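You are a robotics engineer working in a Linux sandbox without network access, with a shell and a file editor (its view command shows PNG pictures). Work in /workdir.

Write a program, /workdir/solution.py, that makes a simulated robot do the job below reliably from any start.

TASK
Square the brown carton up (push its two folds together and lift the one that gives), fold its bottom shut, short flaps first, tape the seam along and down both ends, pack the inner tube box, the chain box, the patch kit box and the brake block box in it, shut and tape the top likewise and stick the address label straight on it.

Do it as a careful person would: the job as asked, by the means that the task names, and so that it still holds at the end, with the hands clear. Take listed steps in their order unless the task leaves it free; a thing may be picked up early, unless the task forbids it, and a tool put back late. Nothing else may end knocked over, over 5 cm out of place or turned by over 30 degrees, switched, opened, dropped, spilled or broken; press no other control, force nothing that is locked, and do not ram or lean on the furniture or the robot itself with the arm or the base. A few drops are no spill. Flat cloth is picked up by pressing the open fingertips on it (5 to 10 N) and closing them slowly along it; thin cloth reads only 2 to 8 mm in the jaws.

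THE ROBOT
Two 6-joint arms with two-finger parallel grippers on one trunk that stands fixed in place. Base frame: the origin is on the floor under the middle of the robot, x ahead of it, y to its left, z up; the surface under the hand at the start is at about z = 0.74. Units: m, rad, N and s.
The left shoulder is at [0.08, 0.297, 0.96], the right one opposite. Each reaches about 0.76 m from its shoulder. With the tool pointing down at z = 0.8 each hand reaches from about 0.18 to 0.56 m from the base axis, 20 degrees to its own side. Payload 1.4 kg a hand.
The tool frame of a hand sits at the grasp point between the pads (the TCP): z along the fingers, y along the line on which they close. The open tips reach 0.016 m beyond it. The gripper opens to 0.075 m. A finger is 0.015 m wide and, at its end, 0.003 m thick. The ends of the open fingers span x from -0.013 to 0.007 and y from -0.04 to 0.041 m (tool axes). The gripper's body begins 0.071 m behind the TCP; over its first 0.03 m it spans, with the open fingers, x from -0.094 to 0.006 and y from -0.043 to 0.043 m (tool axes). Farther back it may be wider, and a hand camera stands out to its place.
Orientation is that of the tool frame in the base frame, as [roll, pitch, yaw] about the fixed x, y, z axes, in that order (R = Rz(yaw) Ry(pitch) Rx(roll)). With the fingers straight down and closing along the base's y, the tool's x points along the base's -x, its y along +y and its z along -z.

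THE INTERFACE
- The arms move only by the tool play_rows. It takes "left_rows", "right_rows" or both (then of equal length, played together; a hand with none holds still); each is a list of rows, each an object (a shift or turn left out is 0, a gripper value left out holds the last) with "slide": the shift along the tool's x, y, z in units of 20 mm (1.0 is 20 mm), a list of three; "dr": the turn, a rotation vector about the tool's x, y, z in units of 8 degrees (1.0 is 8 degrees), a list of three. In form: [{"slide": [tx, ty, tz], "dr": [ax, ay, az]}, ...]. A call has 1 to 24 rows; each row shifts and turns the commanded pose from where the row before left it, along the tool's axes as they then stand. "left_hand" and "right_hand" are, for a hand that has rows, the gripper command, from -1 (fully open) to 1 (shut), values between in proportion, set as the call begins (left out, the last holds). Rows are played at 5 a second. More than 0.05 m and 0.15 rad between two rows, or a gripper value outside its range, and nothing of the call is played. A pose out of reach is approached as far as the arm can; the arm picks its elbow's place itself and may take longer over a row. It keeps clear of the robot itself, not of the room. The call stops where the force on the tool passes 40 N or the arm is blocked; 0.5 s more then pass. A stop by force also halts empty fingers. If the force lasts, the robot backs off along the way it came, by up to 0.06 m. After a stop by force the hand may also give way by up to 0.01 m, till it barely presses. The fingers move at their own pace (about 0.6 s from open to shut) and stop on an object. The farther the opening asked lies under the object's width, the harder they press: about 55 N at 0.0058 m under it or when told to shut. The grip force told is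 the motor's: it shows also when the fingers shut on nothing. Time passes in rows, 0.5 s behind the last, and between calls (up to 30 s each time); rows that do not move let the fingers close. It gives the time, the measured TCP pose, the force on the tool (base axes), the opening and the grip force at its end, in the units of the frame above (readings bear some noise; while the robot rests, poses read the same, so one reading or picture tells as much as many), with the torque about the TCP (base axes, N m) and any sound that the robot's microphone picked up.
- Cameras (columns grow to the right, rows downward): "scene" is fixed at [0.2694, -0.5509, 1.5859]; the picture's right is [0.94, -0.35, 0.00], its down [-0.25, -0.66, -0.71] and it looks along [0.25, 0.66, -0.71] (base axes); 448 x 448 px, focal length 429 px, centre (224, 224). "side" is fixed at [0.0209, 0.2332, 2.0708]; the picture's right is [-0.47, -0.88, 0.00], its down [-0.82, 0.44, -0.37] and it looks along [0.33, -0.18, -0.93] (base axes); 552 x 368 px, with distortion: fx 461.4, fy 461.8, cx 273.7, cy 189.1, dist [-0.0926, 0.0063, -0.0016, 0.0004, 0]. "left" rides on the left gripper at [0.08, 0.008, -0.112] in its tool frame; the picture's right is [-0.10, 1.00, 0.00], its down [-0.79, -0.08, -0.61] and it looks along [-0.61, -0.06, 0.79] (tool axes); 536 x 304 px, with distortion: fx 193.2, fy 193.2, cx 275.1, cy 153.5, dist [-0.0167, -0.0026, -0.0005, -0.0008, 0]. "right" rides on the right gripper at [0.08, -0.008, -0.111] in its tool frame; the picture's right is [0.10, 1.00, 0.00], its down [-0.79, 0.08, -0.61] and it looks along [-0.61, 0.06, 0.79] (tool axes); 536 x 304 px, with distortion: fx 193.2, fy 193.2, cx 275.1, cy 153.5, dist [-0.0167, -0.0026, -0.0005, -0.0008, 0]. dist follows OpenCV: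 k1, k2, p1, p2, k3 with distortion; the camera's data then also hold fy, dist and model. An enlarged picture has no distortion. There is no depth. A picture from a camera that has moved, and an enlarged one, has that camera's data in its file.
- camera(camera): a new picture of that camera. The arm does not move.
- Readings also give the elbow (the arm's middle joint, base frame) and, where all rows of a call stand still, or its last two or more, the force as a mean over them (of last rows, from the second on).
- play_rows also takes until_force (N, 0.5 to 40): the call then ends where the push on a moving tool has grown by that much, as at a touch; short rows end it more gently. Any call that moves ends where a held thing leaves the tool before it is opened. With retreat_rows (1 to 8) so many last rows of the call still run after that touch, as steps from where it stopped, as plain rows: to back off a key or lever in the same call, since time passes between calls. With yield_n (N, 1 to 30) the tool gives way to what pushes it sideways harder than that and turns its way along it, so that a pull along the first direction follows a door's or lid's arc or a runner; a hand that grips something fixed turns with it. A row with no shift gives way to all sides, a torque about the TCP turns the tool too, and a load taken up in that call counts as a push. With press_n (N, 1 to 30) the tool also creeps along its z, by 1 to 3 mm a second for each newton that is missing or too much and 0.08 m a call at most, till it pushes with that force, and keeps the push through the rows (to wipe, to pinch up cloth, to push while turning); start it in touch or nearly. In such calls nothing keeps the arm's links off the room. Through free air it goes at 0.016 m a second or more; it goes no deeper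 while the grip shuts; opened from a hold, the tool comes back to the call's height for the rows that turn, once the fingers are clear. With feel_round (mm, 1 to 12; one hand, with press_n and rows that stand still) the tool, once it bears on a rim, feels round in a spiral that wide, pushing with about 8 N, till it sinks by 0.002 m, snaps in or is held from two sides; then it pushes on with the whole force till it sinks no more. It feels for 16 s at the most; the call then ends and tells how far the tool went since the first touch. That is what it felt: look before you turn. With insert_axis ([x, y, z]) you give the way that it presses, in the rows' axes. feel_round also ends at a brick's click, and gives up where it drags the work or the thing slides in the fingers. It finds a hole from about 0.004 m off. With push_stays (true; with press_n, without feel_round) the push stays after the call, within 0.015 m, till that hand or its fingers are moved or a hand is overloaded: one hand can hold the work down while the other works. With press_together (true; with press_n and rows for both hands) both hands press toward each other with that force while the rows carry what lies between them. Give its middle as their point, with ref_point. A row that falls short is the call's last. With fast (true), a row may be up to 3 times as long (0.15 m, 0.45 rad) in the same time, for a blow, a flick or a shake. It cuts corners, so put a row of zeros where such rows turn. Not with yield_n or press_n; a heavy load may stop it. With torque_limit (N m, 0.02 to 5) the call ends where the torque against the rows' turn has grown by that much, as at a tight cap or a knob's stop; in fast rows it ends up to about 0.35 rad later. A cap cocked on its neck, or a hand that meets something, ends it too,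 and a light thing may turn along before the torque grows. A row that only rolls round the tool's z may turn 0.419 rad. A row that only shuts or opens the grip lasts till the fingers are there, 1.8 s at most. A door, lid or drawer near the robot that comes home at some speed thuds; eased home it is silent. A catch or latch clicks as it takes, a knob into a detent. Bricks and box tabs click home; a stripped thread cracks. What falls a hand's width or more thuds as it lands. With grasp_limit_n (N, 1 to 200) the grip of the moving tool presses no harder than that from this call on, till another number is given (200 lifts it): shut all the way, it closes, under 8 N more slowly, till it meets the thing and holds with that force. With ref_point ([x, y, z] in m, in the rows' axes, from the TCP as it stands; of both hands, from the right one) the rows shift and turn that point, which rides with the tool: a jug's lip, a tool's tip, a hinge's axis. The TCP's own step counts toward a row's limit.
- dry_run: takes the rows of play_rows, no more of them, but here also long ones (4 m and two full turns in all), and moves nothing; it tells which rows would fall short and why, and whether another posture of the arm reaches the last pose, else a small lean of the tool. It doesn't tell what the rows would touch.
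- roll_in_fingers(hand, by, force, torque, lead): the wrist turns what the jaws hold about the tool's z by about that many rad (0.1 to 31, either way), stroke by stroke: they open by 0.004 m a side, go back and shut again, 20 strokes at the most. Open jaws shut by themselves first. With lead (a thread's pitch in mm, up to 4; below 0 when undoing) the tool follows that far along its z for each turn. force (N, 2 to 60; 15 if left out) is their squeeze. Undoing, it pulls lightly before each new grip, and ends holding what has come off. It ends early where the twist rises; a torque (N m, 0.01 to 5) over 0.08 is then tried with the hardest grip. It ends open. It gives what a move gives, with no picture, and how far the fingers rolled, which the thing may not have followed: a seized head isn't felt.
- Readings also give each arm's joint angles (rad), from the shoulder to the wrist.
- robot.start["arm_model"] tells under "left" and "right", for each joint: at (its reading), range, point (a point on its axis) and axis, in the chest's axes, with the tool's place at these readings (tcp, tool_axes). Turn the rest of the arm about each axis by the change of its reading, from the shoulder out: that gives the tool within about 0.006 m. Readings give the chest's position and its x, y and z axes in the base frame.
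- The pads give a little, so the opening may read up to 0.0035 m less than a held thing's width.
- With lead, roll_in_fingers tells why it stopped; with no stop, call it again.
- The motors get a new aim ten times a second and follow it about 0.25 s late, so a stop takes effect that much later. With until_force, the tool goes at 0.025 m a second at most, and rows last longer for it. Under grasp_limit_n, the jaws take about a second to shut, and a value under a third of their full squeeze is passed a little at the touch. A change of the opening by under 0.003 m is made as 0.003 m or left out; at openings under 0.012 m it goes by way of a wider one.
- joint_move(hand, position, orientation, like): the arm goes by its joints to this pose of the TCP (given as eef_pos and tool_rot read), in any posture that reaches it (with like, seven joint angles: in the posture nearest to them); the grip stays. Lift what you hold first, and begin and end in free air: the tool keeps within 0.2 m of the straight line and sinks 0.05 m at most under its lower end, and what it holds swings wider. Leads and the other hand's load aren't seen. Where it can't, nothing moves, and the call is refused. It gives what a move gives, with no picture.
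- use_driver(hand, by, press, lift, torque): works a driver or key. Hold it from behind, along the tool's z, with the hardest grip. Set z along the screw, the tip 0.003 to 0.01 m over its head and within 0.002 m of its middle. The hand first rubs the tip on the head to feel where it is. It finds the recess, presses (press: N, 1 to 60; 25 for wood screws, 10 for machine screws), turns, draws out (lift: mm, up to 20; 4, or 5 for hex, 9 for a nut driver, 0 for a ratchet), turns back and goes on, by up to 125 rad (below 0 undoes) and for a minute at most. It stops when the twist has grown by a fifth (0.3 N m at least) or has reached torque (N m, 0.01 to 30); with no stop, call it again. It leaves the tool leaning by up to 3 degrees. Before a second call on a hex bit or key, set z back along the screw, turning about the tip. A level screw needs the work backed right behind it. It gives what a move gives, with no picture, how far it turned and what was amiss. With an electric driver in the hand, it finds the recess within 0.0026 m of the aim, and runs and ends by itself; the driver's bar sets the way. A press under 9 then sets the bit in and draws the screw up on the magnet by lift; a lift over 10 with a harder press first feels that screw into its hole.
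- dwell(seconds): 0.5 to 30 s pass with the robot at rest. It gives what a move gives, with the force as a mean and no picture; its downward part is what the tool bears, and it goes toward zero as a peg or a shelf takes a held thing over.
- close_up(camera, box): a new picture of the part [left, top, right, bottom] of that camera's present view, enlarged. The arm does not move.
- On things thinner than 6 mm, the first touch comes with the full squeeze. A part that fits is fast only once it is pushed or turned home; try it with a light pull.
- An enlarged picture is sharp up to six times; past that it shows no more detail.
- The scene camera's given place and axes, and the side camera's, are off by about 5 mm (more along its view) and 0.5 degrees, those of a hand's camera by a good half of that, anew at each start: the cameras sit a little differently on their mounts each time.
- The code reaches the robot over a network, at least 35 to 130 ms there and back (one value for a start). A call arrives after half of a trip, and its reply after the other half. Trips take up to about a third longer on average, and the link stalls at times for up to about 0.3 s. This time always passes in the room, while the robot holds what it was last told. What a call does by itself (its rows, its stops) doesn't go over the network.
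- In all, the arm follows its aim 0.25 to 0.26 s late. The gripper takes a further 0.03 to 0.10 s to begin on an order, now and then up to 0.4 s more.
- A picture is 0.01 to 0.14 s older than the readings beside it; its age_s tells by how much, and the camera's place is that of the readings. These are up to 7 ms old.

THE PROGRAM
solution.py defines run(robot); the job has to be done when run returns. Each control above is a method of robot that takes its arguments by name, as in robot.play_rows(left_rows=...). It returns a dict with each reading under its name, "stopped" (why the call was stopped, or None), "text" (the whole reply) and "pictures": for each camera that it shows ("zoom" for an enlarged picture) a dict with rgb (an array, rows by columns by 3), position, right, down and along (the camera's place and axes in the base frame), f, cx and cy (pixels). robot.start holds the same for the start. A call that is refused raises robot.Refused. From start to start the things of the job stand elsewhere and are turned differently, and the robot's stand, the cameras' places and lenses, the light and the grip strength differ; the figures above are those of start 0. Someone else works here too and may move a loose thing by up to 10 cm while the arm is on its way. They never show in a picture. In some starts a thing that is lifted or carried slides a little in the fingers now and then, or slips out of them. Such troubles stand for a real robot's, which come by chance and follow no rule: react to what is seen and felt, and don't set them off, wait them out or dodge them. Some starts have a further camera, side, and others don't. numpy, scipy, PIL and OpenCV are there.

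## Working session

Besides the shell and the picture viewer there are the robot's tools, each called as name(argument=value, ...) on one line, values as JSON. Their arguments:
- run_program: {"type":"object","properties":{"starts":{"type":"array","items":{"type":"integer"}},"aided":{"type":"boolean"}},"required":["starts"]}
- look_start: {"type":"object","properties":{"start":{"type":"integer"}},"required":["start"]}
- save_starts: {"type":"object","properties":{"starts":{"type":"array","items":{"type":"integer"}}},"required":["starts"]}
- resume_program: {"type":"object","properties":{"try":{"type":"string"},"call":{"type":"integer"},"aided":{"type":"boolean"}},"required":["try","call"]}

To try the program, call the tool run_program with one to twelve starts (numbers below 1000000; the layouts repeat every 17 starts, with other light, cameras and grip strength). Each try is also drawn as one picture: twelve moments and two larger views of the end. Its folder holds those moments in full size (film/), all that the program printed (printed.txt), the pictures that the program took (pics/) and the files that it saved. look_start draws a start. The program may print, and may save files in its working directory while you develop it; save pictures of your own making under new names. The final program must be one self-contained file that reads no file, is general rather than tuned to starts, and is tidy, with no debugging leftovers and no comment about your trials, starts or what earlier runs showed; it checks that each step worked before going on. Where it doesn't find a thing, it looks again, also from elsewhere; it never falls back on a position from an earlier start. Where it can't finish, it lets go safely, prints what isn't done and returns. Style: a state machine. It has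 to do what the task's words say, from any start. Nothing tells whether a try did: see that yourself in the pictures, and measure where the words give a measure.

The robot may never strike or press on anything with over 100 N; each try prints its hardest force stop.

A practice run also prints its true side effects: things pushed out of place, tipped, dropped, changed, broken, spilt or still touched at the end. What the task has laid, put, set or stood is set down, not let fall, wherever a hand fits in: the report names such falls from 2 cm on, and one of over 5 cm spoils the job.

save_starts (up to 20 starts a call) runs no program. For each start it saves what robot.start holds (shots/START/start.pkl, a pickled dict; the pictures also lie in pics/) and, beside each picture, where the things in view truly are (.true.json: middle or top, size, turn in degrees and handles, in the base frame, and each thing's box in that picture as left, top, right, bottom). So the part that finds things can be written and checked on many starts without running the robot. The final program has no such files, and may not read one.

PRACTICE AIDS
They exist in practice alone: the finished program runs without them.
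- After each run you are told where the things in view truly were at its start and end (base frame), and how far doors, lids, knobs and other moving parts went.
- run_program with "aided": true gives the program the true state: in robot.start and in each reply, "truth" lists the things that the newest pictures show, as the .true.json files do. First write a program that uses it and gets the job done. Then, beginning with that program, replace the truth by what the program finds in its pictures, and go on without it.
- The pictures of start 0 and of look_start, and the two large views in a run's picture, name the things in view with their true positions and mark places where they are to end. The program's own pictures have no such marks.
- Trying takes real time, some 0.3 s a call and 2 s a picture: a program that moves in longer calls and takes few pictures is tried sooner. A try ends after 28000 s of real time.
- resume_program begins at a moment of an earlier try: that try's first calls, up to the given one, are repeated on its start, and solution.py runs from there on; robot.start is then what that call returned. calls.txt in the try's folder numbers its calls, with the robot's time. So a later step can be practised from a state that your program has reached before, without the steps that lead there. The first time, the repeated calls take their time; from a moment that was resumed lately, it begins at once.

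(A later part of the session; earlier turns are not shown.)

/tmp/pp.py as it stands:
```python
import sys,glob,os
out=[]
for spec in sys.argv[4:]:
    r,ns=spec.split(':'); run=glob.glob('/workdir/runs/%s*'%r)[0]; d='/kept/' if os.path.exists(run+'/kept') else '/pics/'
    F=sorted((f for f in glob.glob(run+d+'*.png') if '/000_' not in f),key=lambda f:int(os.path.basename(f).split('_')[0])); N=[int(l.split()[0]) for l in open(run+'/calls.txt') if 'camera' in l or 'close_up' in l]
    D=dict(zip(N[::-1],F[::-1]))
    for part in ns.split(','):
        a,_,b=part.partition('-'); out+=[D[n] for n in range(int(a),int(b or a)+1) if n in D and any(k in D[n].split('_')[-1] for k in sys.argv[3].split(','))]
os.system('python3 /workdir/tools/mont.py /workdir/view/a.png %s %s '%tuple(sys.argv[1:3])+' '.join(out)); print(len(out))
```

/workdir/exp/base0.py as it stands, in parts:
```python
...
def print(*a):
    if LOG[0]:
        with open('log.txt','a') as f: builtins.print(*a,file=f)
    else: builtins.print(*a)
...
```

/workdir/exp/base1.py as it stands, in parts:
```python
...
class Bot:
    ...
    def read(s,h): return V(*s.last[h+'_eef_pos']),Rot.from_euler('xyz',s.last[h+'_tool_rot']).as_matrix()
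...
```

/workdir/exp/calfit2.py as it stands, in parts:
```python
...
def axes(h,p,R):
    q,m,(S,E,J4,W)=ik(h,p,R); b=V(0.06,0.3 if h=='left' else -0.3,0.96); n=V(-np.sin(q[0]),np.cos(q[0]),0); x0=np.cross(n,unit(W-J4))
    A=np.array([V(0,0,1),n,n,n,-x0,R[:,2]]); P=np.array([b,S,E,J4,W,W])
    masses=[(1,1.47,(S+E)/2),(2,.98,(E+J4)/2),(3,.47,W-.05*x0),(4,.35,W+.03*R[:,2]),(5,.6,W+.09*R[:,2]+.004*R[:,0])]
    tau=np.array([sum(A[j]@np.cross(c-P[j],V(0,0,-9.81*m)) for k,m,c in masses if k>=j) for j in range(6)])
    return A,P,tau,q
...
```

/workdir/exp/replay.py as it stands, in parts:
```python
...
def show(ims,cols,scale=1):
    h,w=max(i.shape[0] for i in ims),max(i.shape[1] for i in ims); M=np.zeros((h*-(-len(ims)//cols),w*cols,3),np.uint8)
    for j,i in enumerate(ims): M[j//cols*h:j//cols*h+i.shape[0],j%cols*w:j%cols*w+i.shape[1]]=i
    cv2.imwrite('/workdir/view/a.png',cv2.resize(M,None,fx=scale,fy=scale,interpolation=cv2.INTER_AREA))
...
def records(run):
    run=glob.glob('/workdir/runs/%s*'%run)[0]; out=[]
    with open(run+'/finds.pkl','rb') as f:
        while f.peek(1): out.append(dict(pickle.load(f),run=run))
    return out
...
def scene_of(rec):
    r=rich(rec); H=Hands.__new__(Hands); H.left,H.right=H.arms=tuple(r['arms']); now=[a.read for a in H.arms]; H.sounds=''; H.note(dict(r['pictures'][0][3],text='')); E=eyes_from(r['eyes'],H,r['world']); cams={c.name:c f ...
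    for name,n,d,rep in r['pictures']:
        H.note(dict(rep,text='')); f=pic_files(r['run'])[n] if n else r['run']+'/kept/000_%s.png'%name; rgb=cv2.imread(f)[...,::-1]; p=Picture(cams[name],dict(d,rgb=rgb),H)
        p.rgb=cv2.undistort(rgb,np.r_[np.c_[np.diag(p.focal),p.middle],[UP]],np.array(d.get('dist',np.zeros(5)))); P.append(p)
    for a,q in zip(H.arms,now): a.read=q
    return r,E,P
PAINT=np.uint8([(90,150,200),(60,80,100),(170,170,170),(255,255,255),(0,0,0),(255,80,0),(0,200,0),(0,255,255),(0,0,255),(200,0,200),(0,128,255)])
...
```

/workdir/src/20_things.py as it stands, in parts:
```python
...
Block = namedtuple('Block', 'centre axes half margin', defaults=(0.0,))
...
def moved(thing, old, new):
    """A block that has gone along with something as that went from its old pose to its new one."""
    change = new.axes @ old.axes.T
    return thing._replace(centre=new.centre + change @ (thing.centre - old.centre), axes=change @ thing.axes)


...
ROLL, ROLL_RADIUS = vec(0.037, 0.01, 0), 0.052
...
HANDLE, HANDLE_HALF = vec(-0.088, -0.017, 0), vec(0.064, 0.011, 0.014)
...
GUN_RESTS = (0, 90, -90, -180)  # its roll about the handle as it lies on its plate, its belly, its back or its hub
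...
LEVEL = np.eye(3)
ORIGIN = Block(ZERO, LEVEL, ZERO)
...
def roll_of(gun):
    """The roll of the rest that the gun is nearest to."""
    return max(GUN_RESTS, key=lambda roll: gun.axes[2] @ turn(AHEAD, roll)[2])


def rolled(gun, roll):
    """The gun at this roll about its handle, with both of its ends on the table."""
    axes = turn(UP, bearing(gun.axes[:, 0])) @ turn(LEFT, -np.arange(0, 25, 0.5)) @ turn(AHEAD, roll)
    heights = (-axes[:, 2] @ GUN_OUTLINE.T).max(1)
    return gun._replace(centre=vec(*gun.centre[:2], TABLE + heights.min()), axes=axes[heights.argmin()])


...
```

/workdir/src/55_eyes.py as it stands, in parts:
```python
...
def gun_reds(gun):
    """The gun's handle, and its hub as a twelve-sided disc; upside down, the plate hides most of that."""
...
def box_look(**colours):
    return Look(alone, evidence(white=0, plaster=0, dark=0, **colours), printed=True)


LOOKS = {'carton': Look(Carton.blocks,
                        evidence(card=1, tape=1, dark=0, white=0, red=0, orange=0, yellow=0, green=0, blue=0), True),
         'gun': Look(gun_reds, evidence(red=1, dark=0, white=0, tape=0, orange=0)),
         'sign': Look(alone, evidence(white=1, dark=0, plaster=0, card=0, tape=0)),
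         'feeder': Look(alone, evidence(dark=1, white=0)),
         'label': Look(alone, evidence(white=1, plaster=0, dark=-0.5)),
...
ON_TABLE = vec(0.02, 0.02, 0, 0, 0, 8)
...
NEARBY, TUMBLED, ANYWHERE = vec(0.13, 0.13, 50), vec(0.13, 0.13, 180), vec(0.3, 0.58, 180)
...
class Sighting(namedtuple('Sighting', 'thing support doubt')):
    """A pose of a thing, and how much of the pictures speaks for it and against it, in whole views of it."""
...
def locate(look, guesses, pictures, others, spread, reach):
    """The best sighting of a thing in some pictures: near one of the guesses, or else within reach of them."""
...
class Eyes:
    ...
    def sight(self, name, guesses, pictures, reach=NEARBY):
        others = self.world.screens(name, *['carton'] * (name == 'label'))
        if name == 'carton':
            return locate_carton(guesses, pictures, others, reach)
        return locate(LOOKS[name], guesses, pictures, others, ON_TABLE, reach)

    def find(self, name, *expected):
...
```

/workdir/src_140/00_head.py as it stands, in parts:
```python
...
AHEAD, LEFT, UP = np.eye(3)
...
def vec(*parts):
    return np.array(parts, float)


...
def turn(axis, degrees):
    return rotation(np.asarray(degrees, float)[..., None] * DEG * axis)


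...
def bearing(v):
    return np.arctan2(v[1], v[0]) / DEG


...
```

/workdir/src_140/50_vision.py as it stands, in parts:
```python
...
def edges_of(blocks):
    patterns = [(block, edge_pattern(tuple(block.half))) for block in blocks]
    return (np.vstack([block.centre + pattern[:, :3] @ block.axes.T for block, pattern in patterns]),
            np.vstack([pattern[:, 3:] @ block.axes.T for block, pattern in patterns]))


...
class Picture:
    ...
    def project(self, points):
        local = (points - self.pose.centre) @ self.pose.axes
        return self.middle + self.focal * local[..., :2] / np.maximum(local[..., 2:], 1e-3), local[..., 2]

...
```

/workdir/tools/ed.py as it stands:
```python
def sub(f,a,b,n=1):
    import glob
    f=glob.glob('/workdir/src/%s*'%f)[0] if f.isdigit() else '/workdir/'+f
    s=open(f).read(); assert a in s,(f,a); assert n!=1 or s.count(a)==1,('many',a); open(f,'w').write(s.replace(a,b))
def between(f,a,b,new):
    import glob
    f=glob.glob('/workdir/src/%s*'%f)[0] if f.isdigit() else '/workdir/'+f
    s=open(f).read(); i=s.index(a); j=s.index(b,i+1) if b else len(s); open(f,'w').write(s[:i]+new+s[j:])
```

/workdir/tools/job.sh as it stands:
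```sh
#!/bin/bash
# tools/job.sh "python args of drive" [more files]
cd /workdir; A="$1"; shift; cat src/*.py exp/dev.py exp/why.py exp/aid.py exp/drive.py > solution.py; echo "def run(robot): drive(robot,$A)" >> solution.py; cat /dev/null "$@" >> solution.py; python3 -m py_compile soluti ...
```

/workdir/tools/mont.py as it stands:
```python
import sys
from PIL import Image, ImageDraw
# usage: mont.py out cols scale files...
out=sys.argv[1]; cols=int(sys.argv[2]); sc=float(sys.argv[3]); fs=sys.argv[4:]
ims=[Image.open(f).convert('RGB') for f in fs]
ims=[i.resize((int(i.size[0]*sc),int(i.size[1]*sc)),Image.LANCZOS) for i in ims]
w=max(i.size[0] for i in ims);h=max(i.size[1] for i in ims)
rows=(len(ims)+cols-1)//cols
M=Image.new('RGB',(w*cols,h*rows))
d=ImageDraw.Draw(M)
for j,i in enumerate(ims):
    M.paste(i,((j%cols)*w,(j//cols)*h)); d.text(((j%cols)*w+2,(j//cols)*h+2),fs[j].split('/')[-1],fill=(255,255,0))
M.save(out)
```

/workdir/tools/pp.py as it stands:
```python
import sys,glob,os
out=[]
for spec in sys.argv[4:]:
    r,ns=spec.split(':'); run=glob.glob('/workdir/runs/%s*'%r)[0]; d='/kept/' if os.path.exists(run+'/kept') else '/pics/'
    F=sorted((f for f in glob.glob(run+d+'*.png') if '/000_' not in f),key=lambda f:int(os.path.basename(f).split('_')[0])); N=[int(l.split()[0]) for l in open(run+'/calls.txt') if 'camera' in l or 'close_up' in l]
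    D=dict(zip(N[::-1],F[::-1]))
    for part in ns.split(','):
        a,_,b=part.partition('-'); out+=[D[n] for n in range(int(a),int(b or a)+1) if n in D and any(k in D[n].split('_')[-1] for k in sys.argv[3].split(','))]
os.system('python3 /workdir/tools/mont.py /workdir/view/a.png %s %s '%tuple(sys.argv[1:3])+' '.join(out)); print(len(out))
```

resume_program(try="141_start192", call=299, aided=true)

```text
start 192: the program ran to its end; ended at 1289 s after 338 calls; force stops 0; side effects: none; picture: runs/142_start192/film.png
truly, at the start (base frame, m): brown carton middle [0.415, -0.051, 0.742], turned -88.0 degrees; inner tube box middle [0.331, 0.156, 0.761], turned -46.0 degrees; brown carton inside top [0.371, -0.052, 0.823], turned -88.0 degrees; chain box middle [0.324, 0.282, 0.755], turned 25.0 degrees; patch kit box middle [0.446, 0.122, 0.752], turned -42.0 degrees; brake block box middle [0.469, 0.213, 0.755], turned -114.0 degrees; address label middle [0.585, 0.239, 0.815], turned -120.0 degrees; brown carton left bottom flap middle [0.327, -0.024, 0.748], turned to 0.0 degrees (shut 90.0, open 0.0); brown carton front bottom flap middle [0.324, -0.054, 0.742], turned to 0.0 degrees (shut 90.0, open 0.0); brown carton left wall middle [0.414, -0.021, 0.748], turned to 2.0 degrees (shut 90.0, open 0.0); brown carton back bottom flap middle [0.33, -0.214, 0.751], turned to 0.0 degrees (shut 90.0, open 0.0); brown carton right bottom flap middle [0.335, -0.244, 0.745], turned to -0.0 degrees (shut 90.0, open 0.0); brown carton left top flap middle [0.501, -0.017, 0.748], turned to 0.0 degrees (shut 90.0, open 0.0); brown carton back wall middle [0.422, -0.21, 0.751], turned to 178.0 degrees (shut 90.0, open 0.0); brown carton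 front top flap middle [0.507, -0.047, 0.742], turned to 0.0 degrees (shut 90.0, open 0.0); brown carton right wall middle [0.423, -0.241, 0.745], turned to 2.0 degrees (shut 90.0, open 0.0)
truly, at the end (base frame, m): brown carton middle [0.315, -0.087, 0.871], turned -90.0 degrees; inner tube box middle [0.331, 0.156, 0.761], turned -46.0 degrees; brown carton inside top [0.397, -0.088, 0.916], turned -90.0 degrees; chain box middle [0.324, 0.282, 0.755], turned 25.0 degrees; patch kit box middle [0.446, 0.122, 0.752], turned -42.0 degrees; brake block box middle [0.469, 0.213, 0.755], turned -114.0 degrees; address label middle [0.585, 0.239, 0.815], turned -120.0 degrees; red tape gun middle [0.288, -0.578, 0.767], turned 114.0 degrees; brown carton left bottom flap middle [0.396, -0.019, 0.919], turned to 88.5 degrees (shut 90.0, open 0.0); brown carton left wall middle [0.398, 0.022, 0.871], turned to 88.4 degrees (shut 90.0, open 0.0)
truly, parts that move: brown carton left bottom flap turns from 90 (shut) to 0 (open) degrees: 0 at the start, 0 to 115.1 on the way, 88.5 at the end; brown carton front bottom flap turns from 90 (shut) to 0 (open) degrees: 0 at the start, -2.2 to 90.3 on the way, 52.9 at the end; brown carton left wall turns from 90 (shut) to 0 (open) degrees: 2 at the start, 2 to 135 on the way, 88.4 at the end; brown carton back bottom flap turns from 90 (shut) to 0 (open) degrees: 0 at the start, -1.5 to 90.3 on the way, 52.9 at the end; brown carton right bottom flap turns from 90 (shut) to 0 (open) degrees: -0 at the start, -0 to 110.8 on the way, 88.5 at the end; brown carton left top flap turns from 90 (shut) to 0 (open) degrees: 0 at the start, 0 to 0 on the way, -0 at the end; brown carton back wall turns from 90 (shut) to 0 (open)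 degrees: 178 at the start, 45 to 178 on the way, 91.6 at the end; brown carton front top flap turns from 90 (shut) to 0 (open) degrees: 0 at the start, 0 to 2.4 on the way, 0.3 at the end
right_gun: the gun is not to be seen
right_gun: the gun is not to be seen
right_gun: the gun is not to be seen
right_gun: the gun is not to be seen
right_gun: the gun is not to be seen
right_gun: the gun is not to be seen
right_gun: the gun is not to be seen
```

```bash
cd /workdir; cut -c1-200 runs/142_start192/log.txt | head -24; grep -n "camera\|close_up" runs/142_start192/calls.txt | awk -F: '{print $2}' | awk '$1>299{printf "%s ",$1}' | cut -c1-200; python3 tools/pp.py 3 0.8 right 142_start192:300-365
```

```text
=== #299 retrieve_gun t=489 cpu=1 
#319 seek_gun gun [ 0.354 -0.588  0.769] -55 | off 597 rsrs 1.99/0.19 1s  
#333 seek_gun gun [ 0.304 -0.556  0.769] 118 | off 373 rsrs 1.56/0.10 2s  
#347 seek_gun gun [ 0.295 -0.556  0.769] 115 | off 323 rsrs 1.00/0.39 2s  
=== #347 right_gun t=603 cpu=8 
#356 take_gun gun [ 0.293 -0.581  0.769] 114 | off 28 slr 0.22/0.08 0s +5 -4 +2 yaw-0.9 <<<<8
PRINT right_gun: the gun is not to be seen
TROUBLE the gun is not to be seen #356 ['right_gun:2550', 'take_gun:2504', 'approach:2389', 'find:2177']
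l [ 0.382 -0.028  0.917] err [-4 -2 -5] dq [0.1 1.4 1.  5.3 4.1 1.1] F [  0.5   2.2 -11.7] w 0.0452
r [ 0.308 -0.617  0.84 ] err [2 0 1] dq [-0.   0.1  0.1 -1.   0.1  0.6] F [ 0.9 -1.  -1.8] w 0.0555
=== #356 take_stock t=614 cpu=9 
#387 take_stock carton 0.397 -0.090 0.871 u90 z-1.00 th88 T0=-7 B0=88 B1=53 B2=88 B3=53 | off 20 lslr 16.31/0.26 1s -3 +1 -1 yaw+0.3 th-1 T0+6 
#387 take_stock carton 0.397 -0.090 0.871 u90 z-1.00 th88 B0=88 B1=53 B2=88 B3=53 | off 0 lslr 16.40/0.27 0s -3 +1 -1 yaw+0.3 th-1 T0+6 
#387 take_stock inner tube box [0.326 0.159 0.761] -45 | off 2 lslr 3.84/0.02 0s -5 +3 +0 yaw+0.5 
#387 take_stock chain box [0.316 0.289 0.755] 26 | off 5 lslr 2.53/0.26 1s -8 +7 +0 yaw+0.8 <<<<12
#387 take_stock patch kit box [0.44  0.125 0.752] -42 | off 1 lslr 2.45/0.20 1s -6 +3 +0 yaw-0.4 
#387 take_stock brake block box [0.464 0.217 0.755] -113 | off 1 lslr 4.32/0.36 1s -5 +4 +0 yaw+1.0 
=== #387 retrieve_gun t=694 cpu=16 
#402 seek_gun gun [ 0.293 -0.583  0.769] 114 | off 342 rsrs 1.15/0.27 2s  
=== #402 right_gun t=733 cpu=19 
#406 take_gun gun [ 0.299 -0.601  0.769] 112 | off 21 sr 0.12/0.14 0s +11 -23 +2 yaw-2.3 <<<<29
PRINT right_gun: the gun is not to be seen
TROUBLE the gun is not to be seen #406 ['right_gun:2550', 'take_gun:2504', 'approach:2389', 'find:2177']
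l [0.264 0.299 1.193] err [-1 -1  1] dq [-0.1  0.  -0.1  0.8 -0.3 -0.7] F [-0.8 -0.5  0.2] w 0.0452
308 309 315 319 323 324 329 333 337 338 343 347 354 355 356 364 365 369 376 377 383 387 392 393 398 402 405 406 413 414 417 424 425 428 432 437 438 443 446 452 453 460 461 464 471 472 475 479 484 485 
7
```

View /workdir/view/a.png

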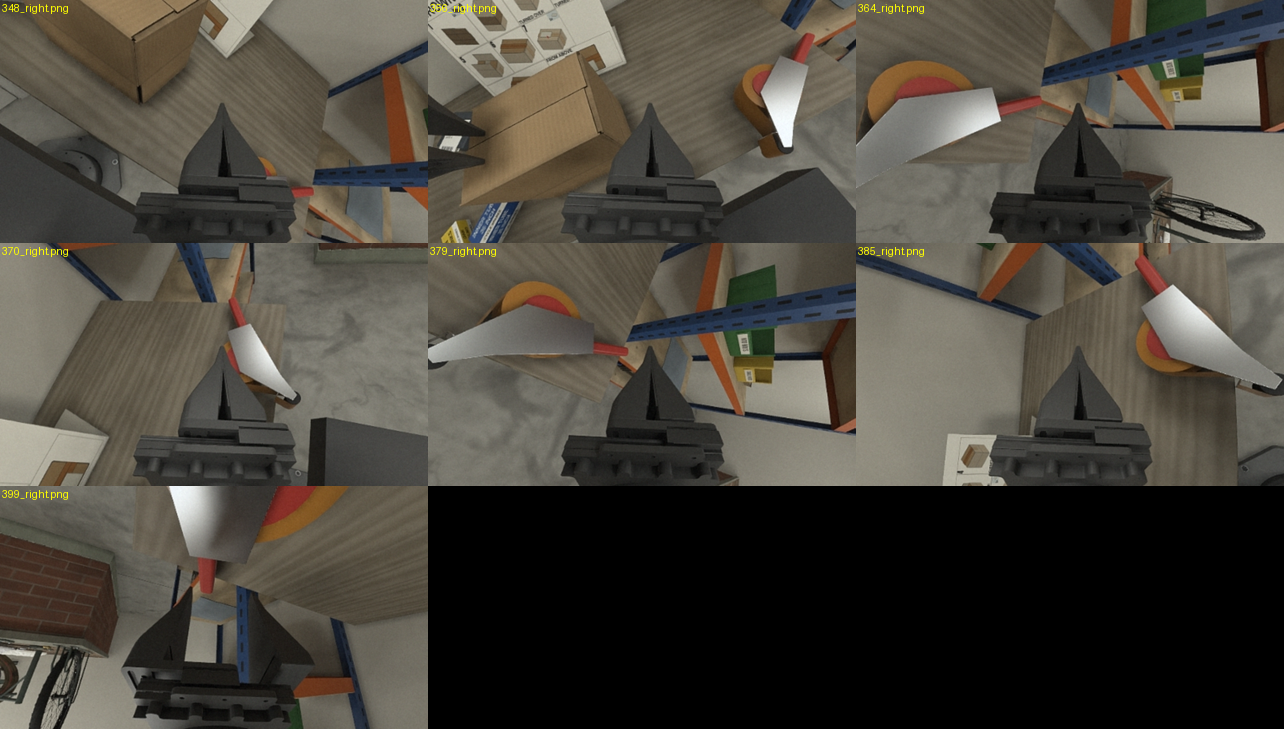

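```bash
cd /workdir; cd tools; python3 - <<'EOF'
from ed import *
between('55','''def gun_reds(gun):''','''def box_look(''','''def gun_reds(gun):
    """The gun's handle, and its hub as a twelve-sided disc; upside down, what its plate leaves of them."""
    handle = Block(HANDLE, LEVEL, HANDLE_HALF - vec(0.002, 0.0005, 0.001))
    hub = [Block(ROLL + 0.025 * UP, turn(UP, angle), vec(0.0345, 0.0092, 0.0002)) for angle in range(0, 180, 30)]
    if gun.axes[2, 2] < -0.8:
        handle = Block(HANDLE - 0.016 * AHEAD, LEVEL, handle.half - 0.016 * AHEAD)
        hub = [Block(ROLL + vec(0, 0.012 + high, -0.025), LEVEL, vec(wide, high, 0.0002))
               for wide, high in ((0.03, 0.004), (0.023, 0.008), (0.012, 0.011))]
    return [moved(part, ORIGIN, gun) for part in hub + [handle]]


''')
EOF
cd ..; cat > exp/tum3.py <<'EOF'
exec(open('/workdir/exp/replay.py').read())
lo,hi=map(int,sys.argv[2].split('-'))
for rec in records(sys.argv[1]):
    if rec['name']!='gun' or not lo<=rec['n']<=hi: continue
    r,E,P=scene_of(rec); out=''
    G=r['guesses']
    for g in G:
        s=E.sight('gun',[g],P,r['reach']); t=s.thing; out+=' | %d: %.3f %.3f u%.0f %.2f/%.2f'%(roll_of(t),*t.centre[:2],bearing(t.axes[:,0]),*s[1:])
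    print(rec['n'],out)
EOF
OMP_NUM_THREADS=1 python3 exp/tum3.py 142_start192 300-520
```

```text
Traceback (most recent call last):
  File "/workdir/exp/tum3.py", line 5, in <module>
    r,E,P=scene_of(rec); out=''
          ~~~~~~~~^^^^^
  File "<string>", line 35, in scene_of
KeyError: 308
```

```bash
cd /workdir; sed -n 20,45p exp/replay.py | cut -c1-420; ls runs/142_start192 | head -12 | tr '\n' ' '; ls runs/142_start192/pics | wc -l;  ls runs/142_start192/kept | wc -l; cat exp/drive.py | cut -c1-260
```

```text
exec(open('/workdir/exp/aid.py').read())
def records(run):
    run=glob.glob('/workdir/runs/%s*'%run)[0]; out=[]
    with open(run+'/finds.pkl','rb') as f:
        while f.peek(1): out.append(dict(pickle.load(f),run=run))
    return out
@lru_cache(None)
def pic_files(run):
    F=sorted((f for f in glob.glob(run+'/kept/*.png') if '/000_' not in f),key=lambda f:int(os.path.basename(f).split('_')[0])); N=[int(l.split()[0]) for l in open(run+'/calls.txt') if 'camera' in l or 'close_up' in l]
    for l in open(run+'/log.txt'):
        if ' refused ' in l: k=int(l.split()[0][1:]); N=[n+(n>=k) for n in N]
    return dict(zip(N[::-1],F[::-1]))
def scene_of(rec):
    r=rich(rec); H=Hands.__new__(Hands); H.left,H.right=H.arms=tuple(r['arms']); now=[a.read for a in H.arms]; H.sounds=''; H.note(dict(r['pictures'][0][3],text='')); E=eyes_from(r['eyes'],H,r['world']); cams={c.name:c for c in E.cameras.values()}; P=[]
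    for name,n,d,rep in r['pictures']:
        H.note(dict(rep,text='')); f=pic_files(r['run'])[n] if n else r['run']+'/kept/000_%s.png'%name; rgb=cv2.imread(f)[...,::-1]; p=Picture(cams[name],dict(d,rgb=rgb),H)
        p.rgb=cv2.undistort(rgb,np.r_[np.c_[np.diag(p.focal),p.middle],[UP]],np.array(d.get('dist',np.zeros(5)))); P.append(p)
    for a,q in zip(H.arms,now): a.read=q
    return r,E,P
PAINT=np.uint8([(90,150,200),(60,80,100),(170,170,170),(255,255,255),(0,0,0),(255,80,0),(0,200,0),(0,255,255),(0,0,255),(200,0,200),(0,128,255)])
def crop(p,im,X,rad,n=170):
    u,d=p.project(X); h=rad*p.focal[0]/d; k=n/2/h; return cv2.warpAffine(im,np.array([[k,0,n/2-k*u[0]],[0,k,n/2-k*u[1]]]),(n,n),flags=cv2.INTER_LINEAR),lambda q:(q-u)*k+n/2
def detail(p,X,rad,models,n=170):
    a,f=crop(p,p.rgb[...,::-1].copy(),X,rad,n); b,_=crop(p,PAINT[p.shares.argmax(0)],X,rad,n)
    for B,c in zip(models,((0,0,255),(0,255,0))):
        u,d=p.project(edges_of(B)[0])
calls.txt film film.png finds.pkl log.txt pics printed.txt solution.py state347.pkl state356.pkl state387.pkl state402.pkl 186
0
def save_job(J,state):
    if MOCK: return
    r=J.hands.robot; J.hands.robot=None; keep={k:v for k,v in J.__dict__.items() if k not in('rises','hands','left','right','world','eyes')}; keep['held']={a.name:h for a,h in J.held.items()}; keep['pinching']={a.name:s for a,s in J.pinching.items()}
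    pickle.dump(plain(dict(n=r.n,truth=r.truth,state=state,H=J.hands,W=J.world,E=eyes_state(J.eyes),J=keep)),open('state%d.pkl'%r.n,'wb')); J.hands.robot=r
def make_job(robot,path=None):
    mock_eyes() if MOCK else watch_eyes()
    if not path: return Job(Spy(robot)),'survey'
    d=load_state(path); J=Job.__new__(Job); J.__dict__.update({'rises':cycle(FOLD_RISES),'seam':None,'track':0,'gun_ready':d['W'].things.get('gun'),'doubts':[],'passes':Counter(),'shifts':0,'pinching':['right']*(d['state']=='hold_seam' and d['H'].right.opening
    J.pinching={getattr(J,a):J.first for a in J.pinching}; J.hands.sounds=''; J.hands.caution=0; J.hands.robot=r=Spy(robot,d['n']); r.truth={**d['truth'],**r.truth}; J.eyes=eyes_from(d['E'],J.hands,J.world); J.eyes.rg=np.random.default_rng(0)
    if d['state']=='tape' and not J.seam: J.seam=J.left.aim
    return J,d['state']
def drive(robot,path=None,until=None,count=199,state=None,hybrid=False,troubles=6,trace=False):
    global HYBRID; HYBRID=hybrid
    J,st=make_job(robot,path); state=getattr(J,state or st); visits=Counter(); left=[troubles]; roll=Job.roll; feel=Hands.feel_ahead
    if trace: trace_moves(J,trace)
    def _roll(s,places,*a):
        r=roll(s,places,*a)
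        if MOCK: return vec(places[-1][0]+.012*(places[-1][3]==2.5),0,places[-1][1])
        log('   roll #%d'%s.hands.robot.n,np.round(places[-1],3),(r*1e3).round()); return r
    def _feel(s,*a):
        if MOCK: return .016
        r=feel(s,*a); log('   felt %.1f'%(r*1e3)); return r
    Job.roll=_roll; Hands.feel_ahead=_feel; init=Trouble.__init__
    def _print(text):
        log('PRINT',text); MOCK or builtins.print(text[:150]); e=sys.exc_info()[1]
        if not isinstance(e,Trouble): return
        log('TROUBLE',e,'#%d'%J.hands.robot.n,[f.name+':%d'%f.lineno for f in traceback.extract_tb(e.__traceback__)[1:]]); left[0]-=1
        if 'posture' in str(e): log(*[w[:200] for w in WHY[-2:]],sep='\n')
        elif not MOCK: log(*[astr(J.hands,a) for a in J.hands.arms],sep='\n')
    globals()['print']=_print
    while state and count and left[0]>=0:
        key=state,len(J.taped),len(J.unpacked); visits[key]+=1
        if visits[key]>TRIES: state=J.finish
        log('=== #%d %s t=%.0f cpu=%.0f'%(J.hands.robot.n,state.__name__,J.hands.reply['time_s'],time.process_time()),cstr(J.world.carton) if MOCK and J.world.things else ''); count-=1; WHY.clear()
        try: state=J.attempt(state)
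        except Exception:
            log(traceback.format_exc()); raise
        save_job(J,state and state.__name__)
        if state and state.__name__==until: break
    log('=== end #%d'%J.hands.robot.n)
    return J

def trace_moves(J,name):
    move=Hands.move
    def _move(H,paths,step=.025,grip=None,rest=0,**o):
        if sys._getframe(1).f_code.co_name in('travel','settle','grip') or not paths: return move(H,paths,step,grip,rest,**o)
        paths={a:p if isinstance(p,list) else [p] for a,p in paths.items()}
        for i in range(max(map(len,paths.values()))):
            move(H,{a:p[min(i,len(p)-1)] for a,p in paths.items()},step,grip,rest,**o); J.eyes.close_up(J.world.carton.centre,.25); c=true_thing(H.robot.now,'carton',J.world.carton)
            log(' >%d'%H.robot.n,cstr(c),'tilt %.1f'%(c.axes[2,0]/DEG),'' if c.upper_end() else flat_frame(c).centre[:2],*['\n        '+astr(H,a) for a in paths if a.aim.force.any()])
    Hands.move=_movels: cannot access 'runs/142_start192/kept': No such file or directory
```

```bash
cd /workdir; grep -n "kept" tools/*.py tools/*.sh | cut -c1-200 | head -4; cp -rl runs/142_start192/pics runs/142_start192/kept 2>/dev/null || cp -r runs/142_start192/pics runs/142_start192/kept; OMP_NUM_THREADS=1 python3 exp/tum3.py 142_start192 300-520
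```

```text
tools/ends.py:5:    f=sorted(glob.glob(run+'/film/*.png')+glob.glob(run+'/kept_film/*.png'),key=lambda f:f.split('/')[-1])[-1]; im=cv2.imread(f); im=cv2.resize(im,(380,380),interpolation=cv2.INTER_ARE
tools/far.py:5:    fs=sorted(glob.glob(run+'/pics/*_left.json')+glob.glob(run+'/kept/*_left.json'),key=lambda f:int(f.split('/')[-1].split('_')[0])); got=[]
tools/pics.py:3:run=glob.glob('/workdir/runs/%s*'%sys.argv[1])[0]; d='/kept/' if os.path.exists(run+'/kept') else '/pics/'
tools/pp.py:4:    r,ns=spec.split(':'); run=glob.glob('/workdir/runs/%s*'%r)[0]; d='/kept/' if os.path.exists(run+'/kept') else '/pics/'Traceback (most recent call last):
  File "/workdir/exp/tum3.py", line 8, in <module>
    s=E.sight('gun',[g],P,r['reach']); t=s.thing; out+=' | %d: %.3f %.3f u%.0f %.2f/%.2f'%(roll_of(t),*t.centre[:2],bearing(t.axes[:,0]),*s[1:])
                          ~^^^^^^^^^
KeyError: 'reach'
```

```bash
cd /workdir; sed -i "s/r\['reach'\]/TUMBLED+vec(.12,.12,0) if len(G)>1 else NEARBY/" exp/tum3.py; OMP_NUM_THREADS=1 python3 exp/tum3.py 142_start192 300-520
```

```text
319  | 0: 0.283 -0.512 u-27 0.41/1.56 | 90: 0.354 -0.572 u-60 0.55/0.60 | -90: 0.314 -0.568 u115 0.95/0.40 | -180: 0.314 -0.558 u121 1.79/0.69
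333  | 0: 0.338 -0.485 u-148 0.86/0.83 | 90: 0.344 -0.583 u-81 0.71/0.65 | -90: 0.321 -0.643 u-87 0.87/0.57 | -180: 0.308 -0.563 u118 3.20/0.17
347  | 0: 0.305 -0.571 u93 1.34/2.18 | 90: 0.334 -0.610 u-79 1.04/1.21 | -90: 0.303 -0.638 u-95 0.95/1.15 | -180: 0.299 -0.563 u115 1.53/0.31
356  | -180: 0.294 -0.583 u114 0.31/0.05
402  | 0: 0.298 -0.581 u95 1.01/0.61 | 90: 0.326 -0.605 u-74 0.62/0.93 | -90: 0.296 -0.565 u109 0.13/0.53 | -180: 0.293 -0.583 u114 2.54/0.34
406  | -180: 0.298 -0.598 u112 0.16/0.06
446  | 0: 0.297 -0.581 u95 1.39/0.95 | 90: 0.325 -0.611 u-83 1.06/0.86 | -90: 0.295 -0.650 u-95 1.00/0.58 | -180: 0.294 -0.585 u114 3.07/0.18
453  | -180: 0.298 -0.597 u112 0.15/0.05
493  | 0: 0.297 -0.581 u95 1.40/0.97 | 90: 0.329 -0.621 u-82 1.04/0.80 | -90: 0.296 -0.651 u-95 0.99/0.60 | -180: 0.294 -0.585 u114 3.10/0.13
499  | -180: 0.299 -0.599 u112 0.17/0.07
```

```bash
cd /workdir; cat > exp/tum4.py <<'EOF'
exec(open('/workdir/exp/replay.py').read())
ims=[]
for rec in records(sys.argv[1]):
    if rec['name']!='gun' or str(rec['n']) not in sys.argv[2].split(','): continue
    r,E,P=scene_of(rec); G=r['guesses']; s=E.sight('gun',G,P,TUMBLED+vec(.12,.12,0) if len(G)>1 else NEARBY); print(rec['n'],s.thing.centre.round(3),s[1:])
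    for p in P:
        if p.camera.name!='right': continue
        a=p.rgb[...,::-1].copy(); b=PAINT[p.shares.argmax(0)].copy()
        for g,c in ((G[0],(255,255,0)),(s.thing,(0,255,0))):
            u,d=p.project(edges_of(gun_reds(g))[0])
            for q in u[d>0]: cv2.circle(a,tuple(np.int32(q+.5)),0,c,-1)
        ims+=[a,b]
show(ims,2)
EOF
OMP_NUM_THREADS=1 python3 exp/tum4.py 142_start192 356,406
```

```text
356 [ 0.294 -0.583  0.769] (np.float64(0.3050504600973224), np.float64(0.053447281688328))
406 [ 0.298 -0.598  0.769] (np.float64(0.16013990231522168), np.float64(0.0644243849486386))
```

View /workdir/view/a.png

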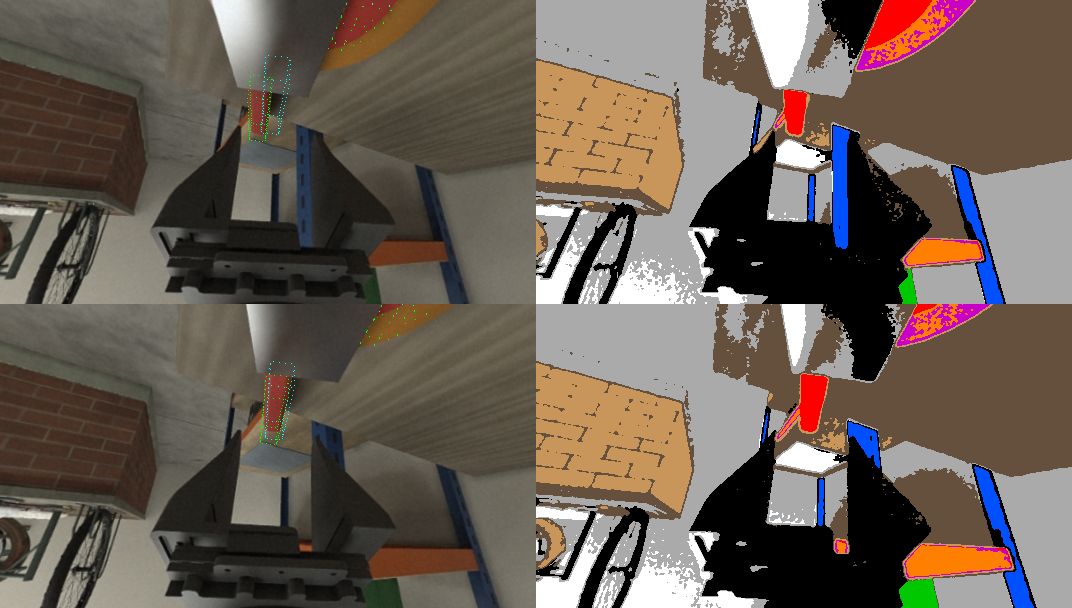

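```bash
cd /workdir; sed -i 's/HANDLE - 0.016 \* AHEAD, LEVEL, handle.half - 0.016 \* AHEAD/HANDLE - 0.026 * AHEAD, LEVEL, handle.half - 0.026 * AHEAD/' src/55_eyes.py; export OMP_NUM_THREADS=1; python3 exp/tum3.py 142_start192 300-460 > /tmp/a.txt & cat > exp/tum5.py <<'EOF'
exec(open('/workdir/exp/replay.py').read())
for run in sys.argv[1:]:
  k=0
  for rec in records(run):
    if rec['name']!='gun' or len(rec['pictures'])<4 or len(rec['pictures'])>9: continue
    k+=1
    if k>3: break
    try: r,E,P=scene_of(rec)
    except Exception as e: print(run,e); break
    out=''
    for a in GUN_RESTS:
        s=E.sight('gun',[rolled(r['guesses'][0],a)],P,TUMBLED+vec(.12,.12,0)); t=s.thing; out+=' | %d: %.2f %.2f u%.0f %.1f/%.1f'%(roll_of(t),*t.centre[:2],bearing(t.axes[:,0]),*s[1:])
    print(run[-3:],rec['n'],out)
EOF
python3 exp/tum5.py 141_start199 141_start186 141_start200 134_start157 131_start148 130_start144; wait; cat /tmp/a.txt
```

```text
199 241  | 0: 0.37 -0.48 u27 2.8/0.0 | 90: 0.36 -0.45 u67 1.0/0.1 | -90: 0.37 -0.49 u29 1.4/0.3 | -180: 0.31 -0.54 u-148 1.3/0.0
199 283  | 0: 0.37 -0.48 u27 4.5/0.1 | 90: 0.37 -0.50 u35 3.6/0.7 | -90: 0.38 -0.48 u32 2.6/0.5 | -180: 0.37 -0.49 u38 3.8/0.3
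199 860  | 0: 0.51 -0.37 u136 1.0/1.0 | 90: 0.51 -0.41 u159 0.7/0.4 | -90: 0.54 -0.39 u140 2.1/0.2 | -180: 0.53 -0.43 u173 0.9/0.9
186 292  | 0: 0.49 -0.49 u34 3.0/0.0 | 90: 0.48 -0.49 u68 1.2/0.0 | -90: 0.49 -0.49 u27 0.9/0.2 | -180: 0.51 -0.57 u-93 1.9/0.1
186 348  | 0: 0.49 -0.49 u36 4.1/0.1 | 90: 0.49 -0.49 u66 2.0/0.6 | -90: 0.50 -0.49 u38 1.7/0.3 | -180: 0.50 -0.56 u-106 1.4/0.1
186 492  | 0: 0.50 -0.49 u33 8.8/0.1 | 90: 0.49 -0.49 u59 5.8/0.8 | -90: 0.51 -0.50 u38 5.7/0.9 | -180: 0.50 -0.49 u54 4.8/0.5
200 563  | 0: 0.33 -0.54 u23 2.4/0.1 | 90: 0.31 -0.51 u63 0.8/0.2 | -90: 0.34 -0.53 u23 1.2/0.3 | -180: 0.33 -0.54 u41 0.5/0.0
157 401  | 0: 0.38 -0.55 u12 1.7/0.0 | 90: 0.39 -0.52 u106 0.3/0.1 | -90: 0.39 -0.54 u14 0.7/0.1 | -180: 0.38 -0.56 u46 0.1/0.0
157 848  | 0: 0.39 -0.56 u21 3.9/0.1 | 90: 0.38 -0.56 u70 1.6/1.1 | -90: 0.39 -0.56 u28 1.3/0.2 | -180: 0.36 -0.60 u-138 1.6/0.4
148 299  | 0: 0.35 -0.51 u22 2.7/0.0 | 90: 0.33 -0.49 u40 1.3/0.7 | -90: 0.36 -0.53 u22 2.1/0.1 | -180: 0.28 -0.55 u-152 1.6/0.1
148 395  | 0: 0.35 -0.51 u21 0.5/0.1 | 90: 0.37 -0.50 u135 0.3/0.0 | -90: 0.36 -0.53 u27 0.5/0.1 | -180: 0.40 -0.51 u144 0.3/0.0
148 513  | 0: 0.35 -0.52 u21 5.3/0.4 | 90: 0.34 -0.52 u53 2.1/0.8 | -90: 0.35 -0.52 u29 2.5/0.6 | -180: 0.30 -0.56 u-150 2.7/0.2
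144 871  | 0: 0.46 -0.50 u74 5.9/0.1 | 90: 0.45 -0.50 u102 2.7/0.5 | -90: 0.47 -0.50 u71 2.5/0.3 | -180: 0.46 -0.49 u98 2.0/0.1
144 885  | 0: 0.46 -0.50 u74 5.9/0.1 | 90: 0.45 -0.50 u102 2.7/0.5 | -90: 0.47 -0.50 u71 2.4/0.3 | -180: 0.45 -0.49 u95 2.1/0.1
319  | 0: 0.283 -0.512 u-27 0.41/1.56 | 90: 0.354 -0.572 u-60 0.55/0.60 | -90: 0.314 -0.568 u115 0.95/0.40 | -180: 0.316 -0.559 u122 2.32/0.86
333  | 0: 0.338 -0.485 u-148 0.86/0.83 | 90: 0.344 -0.583 u-81 0.71/0.65 | -90: 0.321 -0.643 u-87 0.87/0.57 | -180: 0.304 -0.555 u118 3.56/0.08
347  | 0: 0.305 -0.571 u93 1.34/2.18 | 90: 0.334 -0.610 u-79 1.04/1.21 | -90: 0.303 -0.638 u-95 0.95/1.15 | -180: 0.297 -0.560 u115 2.84/0.28
356  | -180: 0.295 -0.584 u114 0.39/0.02
402  | 0: 0.298 -0.581 u95 1.01/0.61 | 90: 0.326 -0.605 u-74 0.62/0.93 | -90: 0.296 -0.565 u109 0.13/0.53 | -180: 0.290 -0.577 u114 2.91/0.36
406  | -180: 0.291 -0.579 u112 0.20/0.03
446  | 0: 0.297 -0.581 u95 1.39/0.95 | 90: 0.325 -0.611 u-83 1.06/0.86 | -90: 0.295 -0.650 u-95 1.00/0.58 | -180: 0.288 -0.573 u114 3.51/0.02
453  | -180: 0.290 -0.578 u112 0.19/0.02
```

```bash
cd /workdir; grep -n "\.find(\|\.sight(\|\.seek(" src/*.py | grep -v "'carton'" | cut -c1-170; cd tools; python3 - <<'EOF'
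from ed import *
sub('55','''        return locate(LOOKS[name], guesses, pictures, others, ON_TABLE, reach)
''','''        return max((locate(LOOKS[name], [guess], pictures, others, ON_TABLE, reach) for guess in guesses),
                   key=Sighting.worth)
''')
EOF
cd ..; tools/job.sh "'/workdir/runs/141_start192/state299.pkl',until='tape',troubles=2"
```

```text
src/55_eyes.py:281:        things['sign'] = self.sight('sign', [sign], pictures, vec(0.07, 0.2, 20)).thing
src/55_eyes.py:283:            things[name] = self.sight(name, [Block(middle + half[2] * UP, LEVEL, half)], pictures, ANYWHERE).thing
src/55_eyes.py:285:            self.seek(name, [things[name]], pictures)
src/55_eyes.py:287:        label = self.seek('label', [Block(vec(*feeder[:2], LABEL_HEIGHT), LEVEL, LABEL_HALF)], pictures,
src/55_eyes.py:338:        sighting = self.sight(name, guesses,
src/55_eyes.py:392:        sighting, last = pictures and self.sight(name, guesses, pictures, reach), guesses[0].centre
src/55_eyes.py:398:                sighting = self.sight(name, [nudged(guess, np.r_[(point - guess.centre)[:2], np.zeros(4)])
src/55_eyes.py:402:            sighting = self.sight(name, [with_flaps_found(sighting.thing, pictures)], pictures)
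src/55_eyes.py:412:            gun = self.seek('gun', [rolled(last, roll) for roll in GUN_RESTS], [], TUMBLED)
src/60_steps.py:75:            if world.carton.holds(eyes.seek(name, [world.things[name]], pictures, TUMBLED).centre):
src/60_steps.py:138:            before, thing = thing, self.eyes.find(name)
src/60_steps.py:190:        return self.eyes.find(name)
src/60_steps.py:205:        if apart(self.world.things[name], self.eyes.find(name, goal)) < 0.015:
src/60_steps.py:819:        if self.eyes.sight('label', [home], self.eyes.glance(home.centre, 0.12), ZERO).trusted():
src/60_steps.py:874:        seen = self.eyes.find('label', label())
```

resume_program(try="141_start192", call=299, aided=true)

```text
start 192: the program ran to its end; ended at 1115 s after 292 calls; force stops 0; side effects: spares gun is still touched; picture: runs/143_start192/film.png
truly, at the start (base frame, m): brown carton middle [0.415, -0.051, 0.742], turned -88.0 degrees; inner tube box middle [0.331, 0.156, 0.761], turned -46.0 degrees; brown carton inside top [0.371, -0.052, 0.823], turned -88.0 degrees; chain box middle [0.324, 0.282, 0.755], turned 25.0 degrees; patch kit box middle [0.446, 0.122, 0.752], turned -42.0 degrees; brake block box middle [0.469, 0.213, 0.755], turned -114.0 degrees; address label middle [0.585, 0.239, 0.815], turned -120.0 degrees; brown carton left bottom flap middle [0.327, -0.024, 0.748], turned to 0.0 degrees (shut 90.0, open 0.0); brown carton front bottom flap middle [0.324, -0.054, 0.742], turned to 0.0 degrees (shut 90.0, open 0.0); brown carton left wall middle [0.414, -0.021, 0.748], turned to 2.0 degrees (shut 90.0, open 0.0); brown carton back bottom flap middle [0.33, -0.214, 0.751], turned to 0.0 degrees (shut 90.0, open 0.0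); brown carton right bottom flap middle [0.335, -0.244, 0.745], turned to -0.0 degrees (shut 90.0, open 0.0); brown carton left top flap middle [0.501, -0.017, 0.748], turned to 0.0 degrees (shut 90.0, open 0.0); brown carton back wall middle [0.422, -0.21, 0.751], turned to 178.0 degrees (shut 90.0, open 0.0); brown carton front top flap middle [0.507, -0.047, 0.742], turned to 0.0 degrees (shut 90.0, open 0.0); brown carton right wall middle [0.423, -0.241, 0.745], turned to 2.0 degrees (shut 90.0, open 0.0)
truly, at the end (base frame, m): brown carton middle [0.312, -0.085, 0.871], turned -90.0 degrees; inner tube box middle [0.331, 0.156, 0.761], turned -46.0 degrees; brown carton inside top [0.394, -0.086, 0.916], turned -90.0 degrees; chain box middle [0.324, 0.282, 0.755], turned 25.0 degrees; patch kit box middle [0.446, 0.122, 0.752], turned -42.0 degrees; brake block box middle [0.469, 0.213, 0.755], turned -114.0 degrees; address label middle [0.585, 0.239, 0.815], turned -120.0 degrees; red tape gun middle [0.35, -0.396, 0.789], turned -104.0 degrees; brown carton right top flap middle [0.393, -0.2, 0.784], turned to 0.3 degrees (shut 90.0, open 0.0); brown carton right wall middle [0.393, -0.2, 0.871], turned to 88.4 degrees (shut 90.0, open 0.0); brown carton right bottom flap middle [0.395, -0.159, 0.919], turned to 88.5 degrees (shut 90.0, open 0.0); brown carton front top flap middle [0.312, -0.085, 0.78], turned to 0.4 degrees (shut 90.0, open 0.0); brown carton back top flap middle [0.475, -0.09, 0.78], turned to 1.0 degrees (shut 90.0, open 0.0); brown carton back wall middle [0.476, -0.09, 0.871], turned to 91.6 degrees (shut 90.0, open 0.0); brown carton front bottom flap middle [0.344, -0.086, 0.947], turned to 52.9 degrees (shut 90.0, open 0.0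); brown carton back bottom flap middle [0.443, -0.09, 0.947], turned to 52.9 degrees (shut 90.0, open 0.0)
truly, parts that move: brown carton left bottom flap turns from 90 (shut) to 0 (open) degrees: 0 at the start, 0 to 90 on the way, 88.5 at the end; brown carton front bottom flap turns from 90 (shut) to 0 (open) degrees: 0 at the start, 0 to 90.3 on the way, 52.9 at the end; brown carton left wall turns from 90 (shut) to 0 (open) degrees: 2 at the start, 2 to 88.4 on the way, 88.4 at the end; brown carton back bottom flap turns from 90 (shut) to 0 (open) degrees: 0 at the start, 0 to 90.3 on the way, 52.9 at the end; brown carton right bottom flap turns from 90 (shut) to 0 (open) degrees: -0 at the start, -0 to 90 on the way, 88.5 at the end; brown carton left top flap turns from 90 (shut) to 0 (open) degrees: 0 at the start, 0 to 0 on the way, -0 at the end; brown carton back wall turns from 90 (shut) to 0 (open) degrees: 178 at the start, 91.6 to 178 on the way, 91.6 at the end; brown carton front top flap turns from 90 (shut) to 0 (open) degrees: 0 at the start, 0 to 0.4 on the way, 0.4 at the end
right_gun: the gun is not to be seen
right_gun: the jaws missed the handle of the gun
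right_gun: the jaws missed the handle of the gun
```

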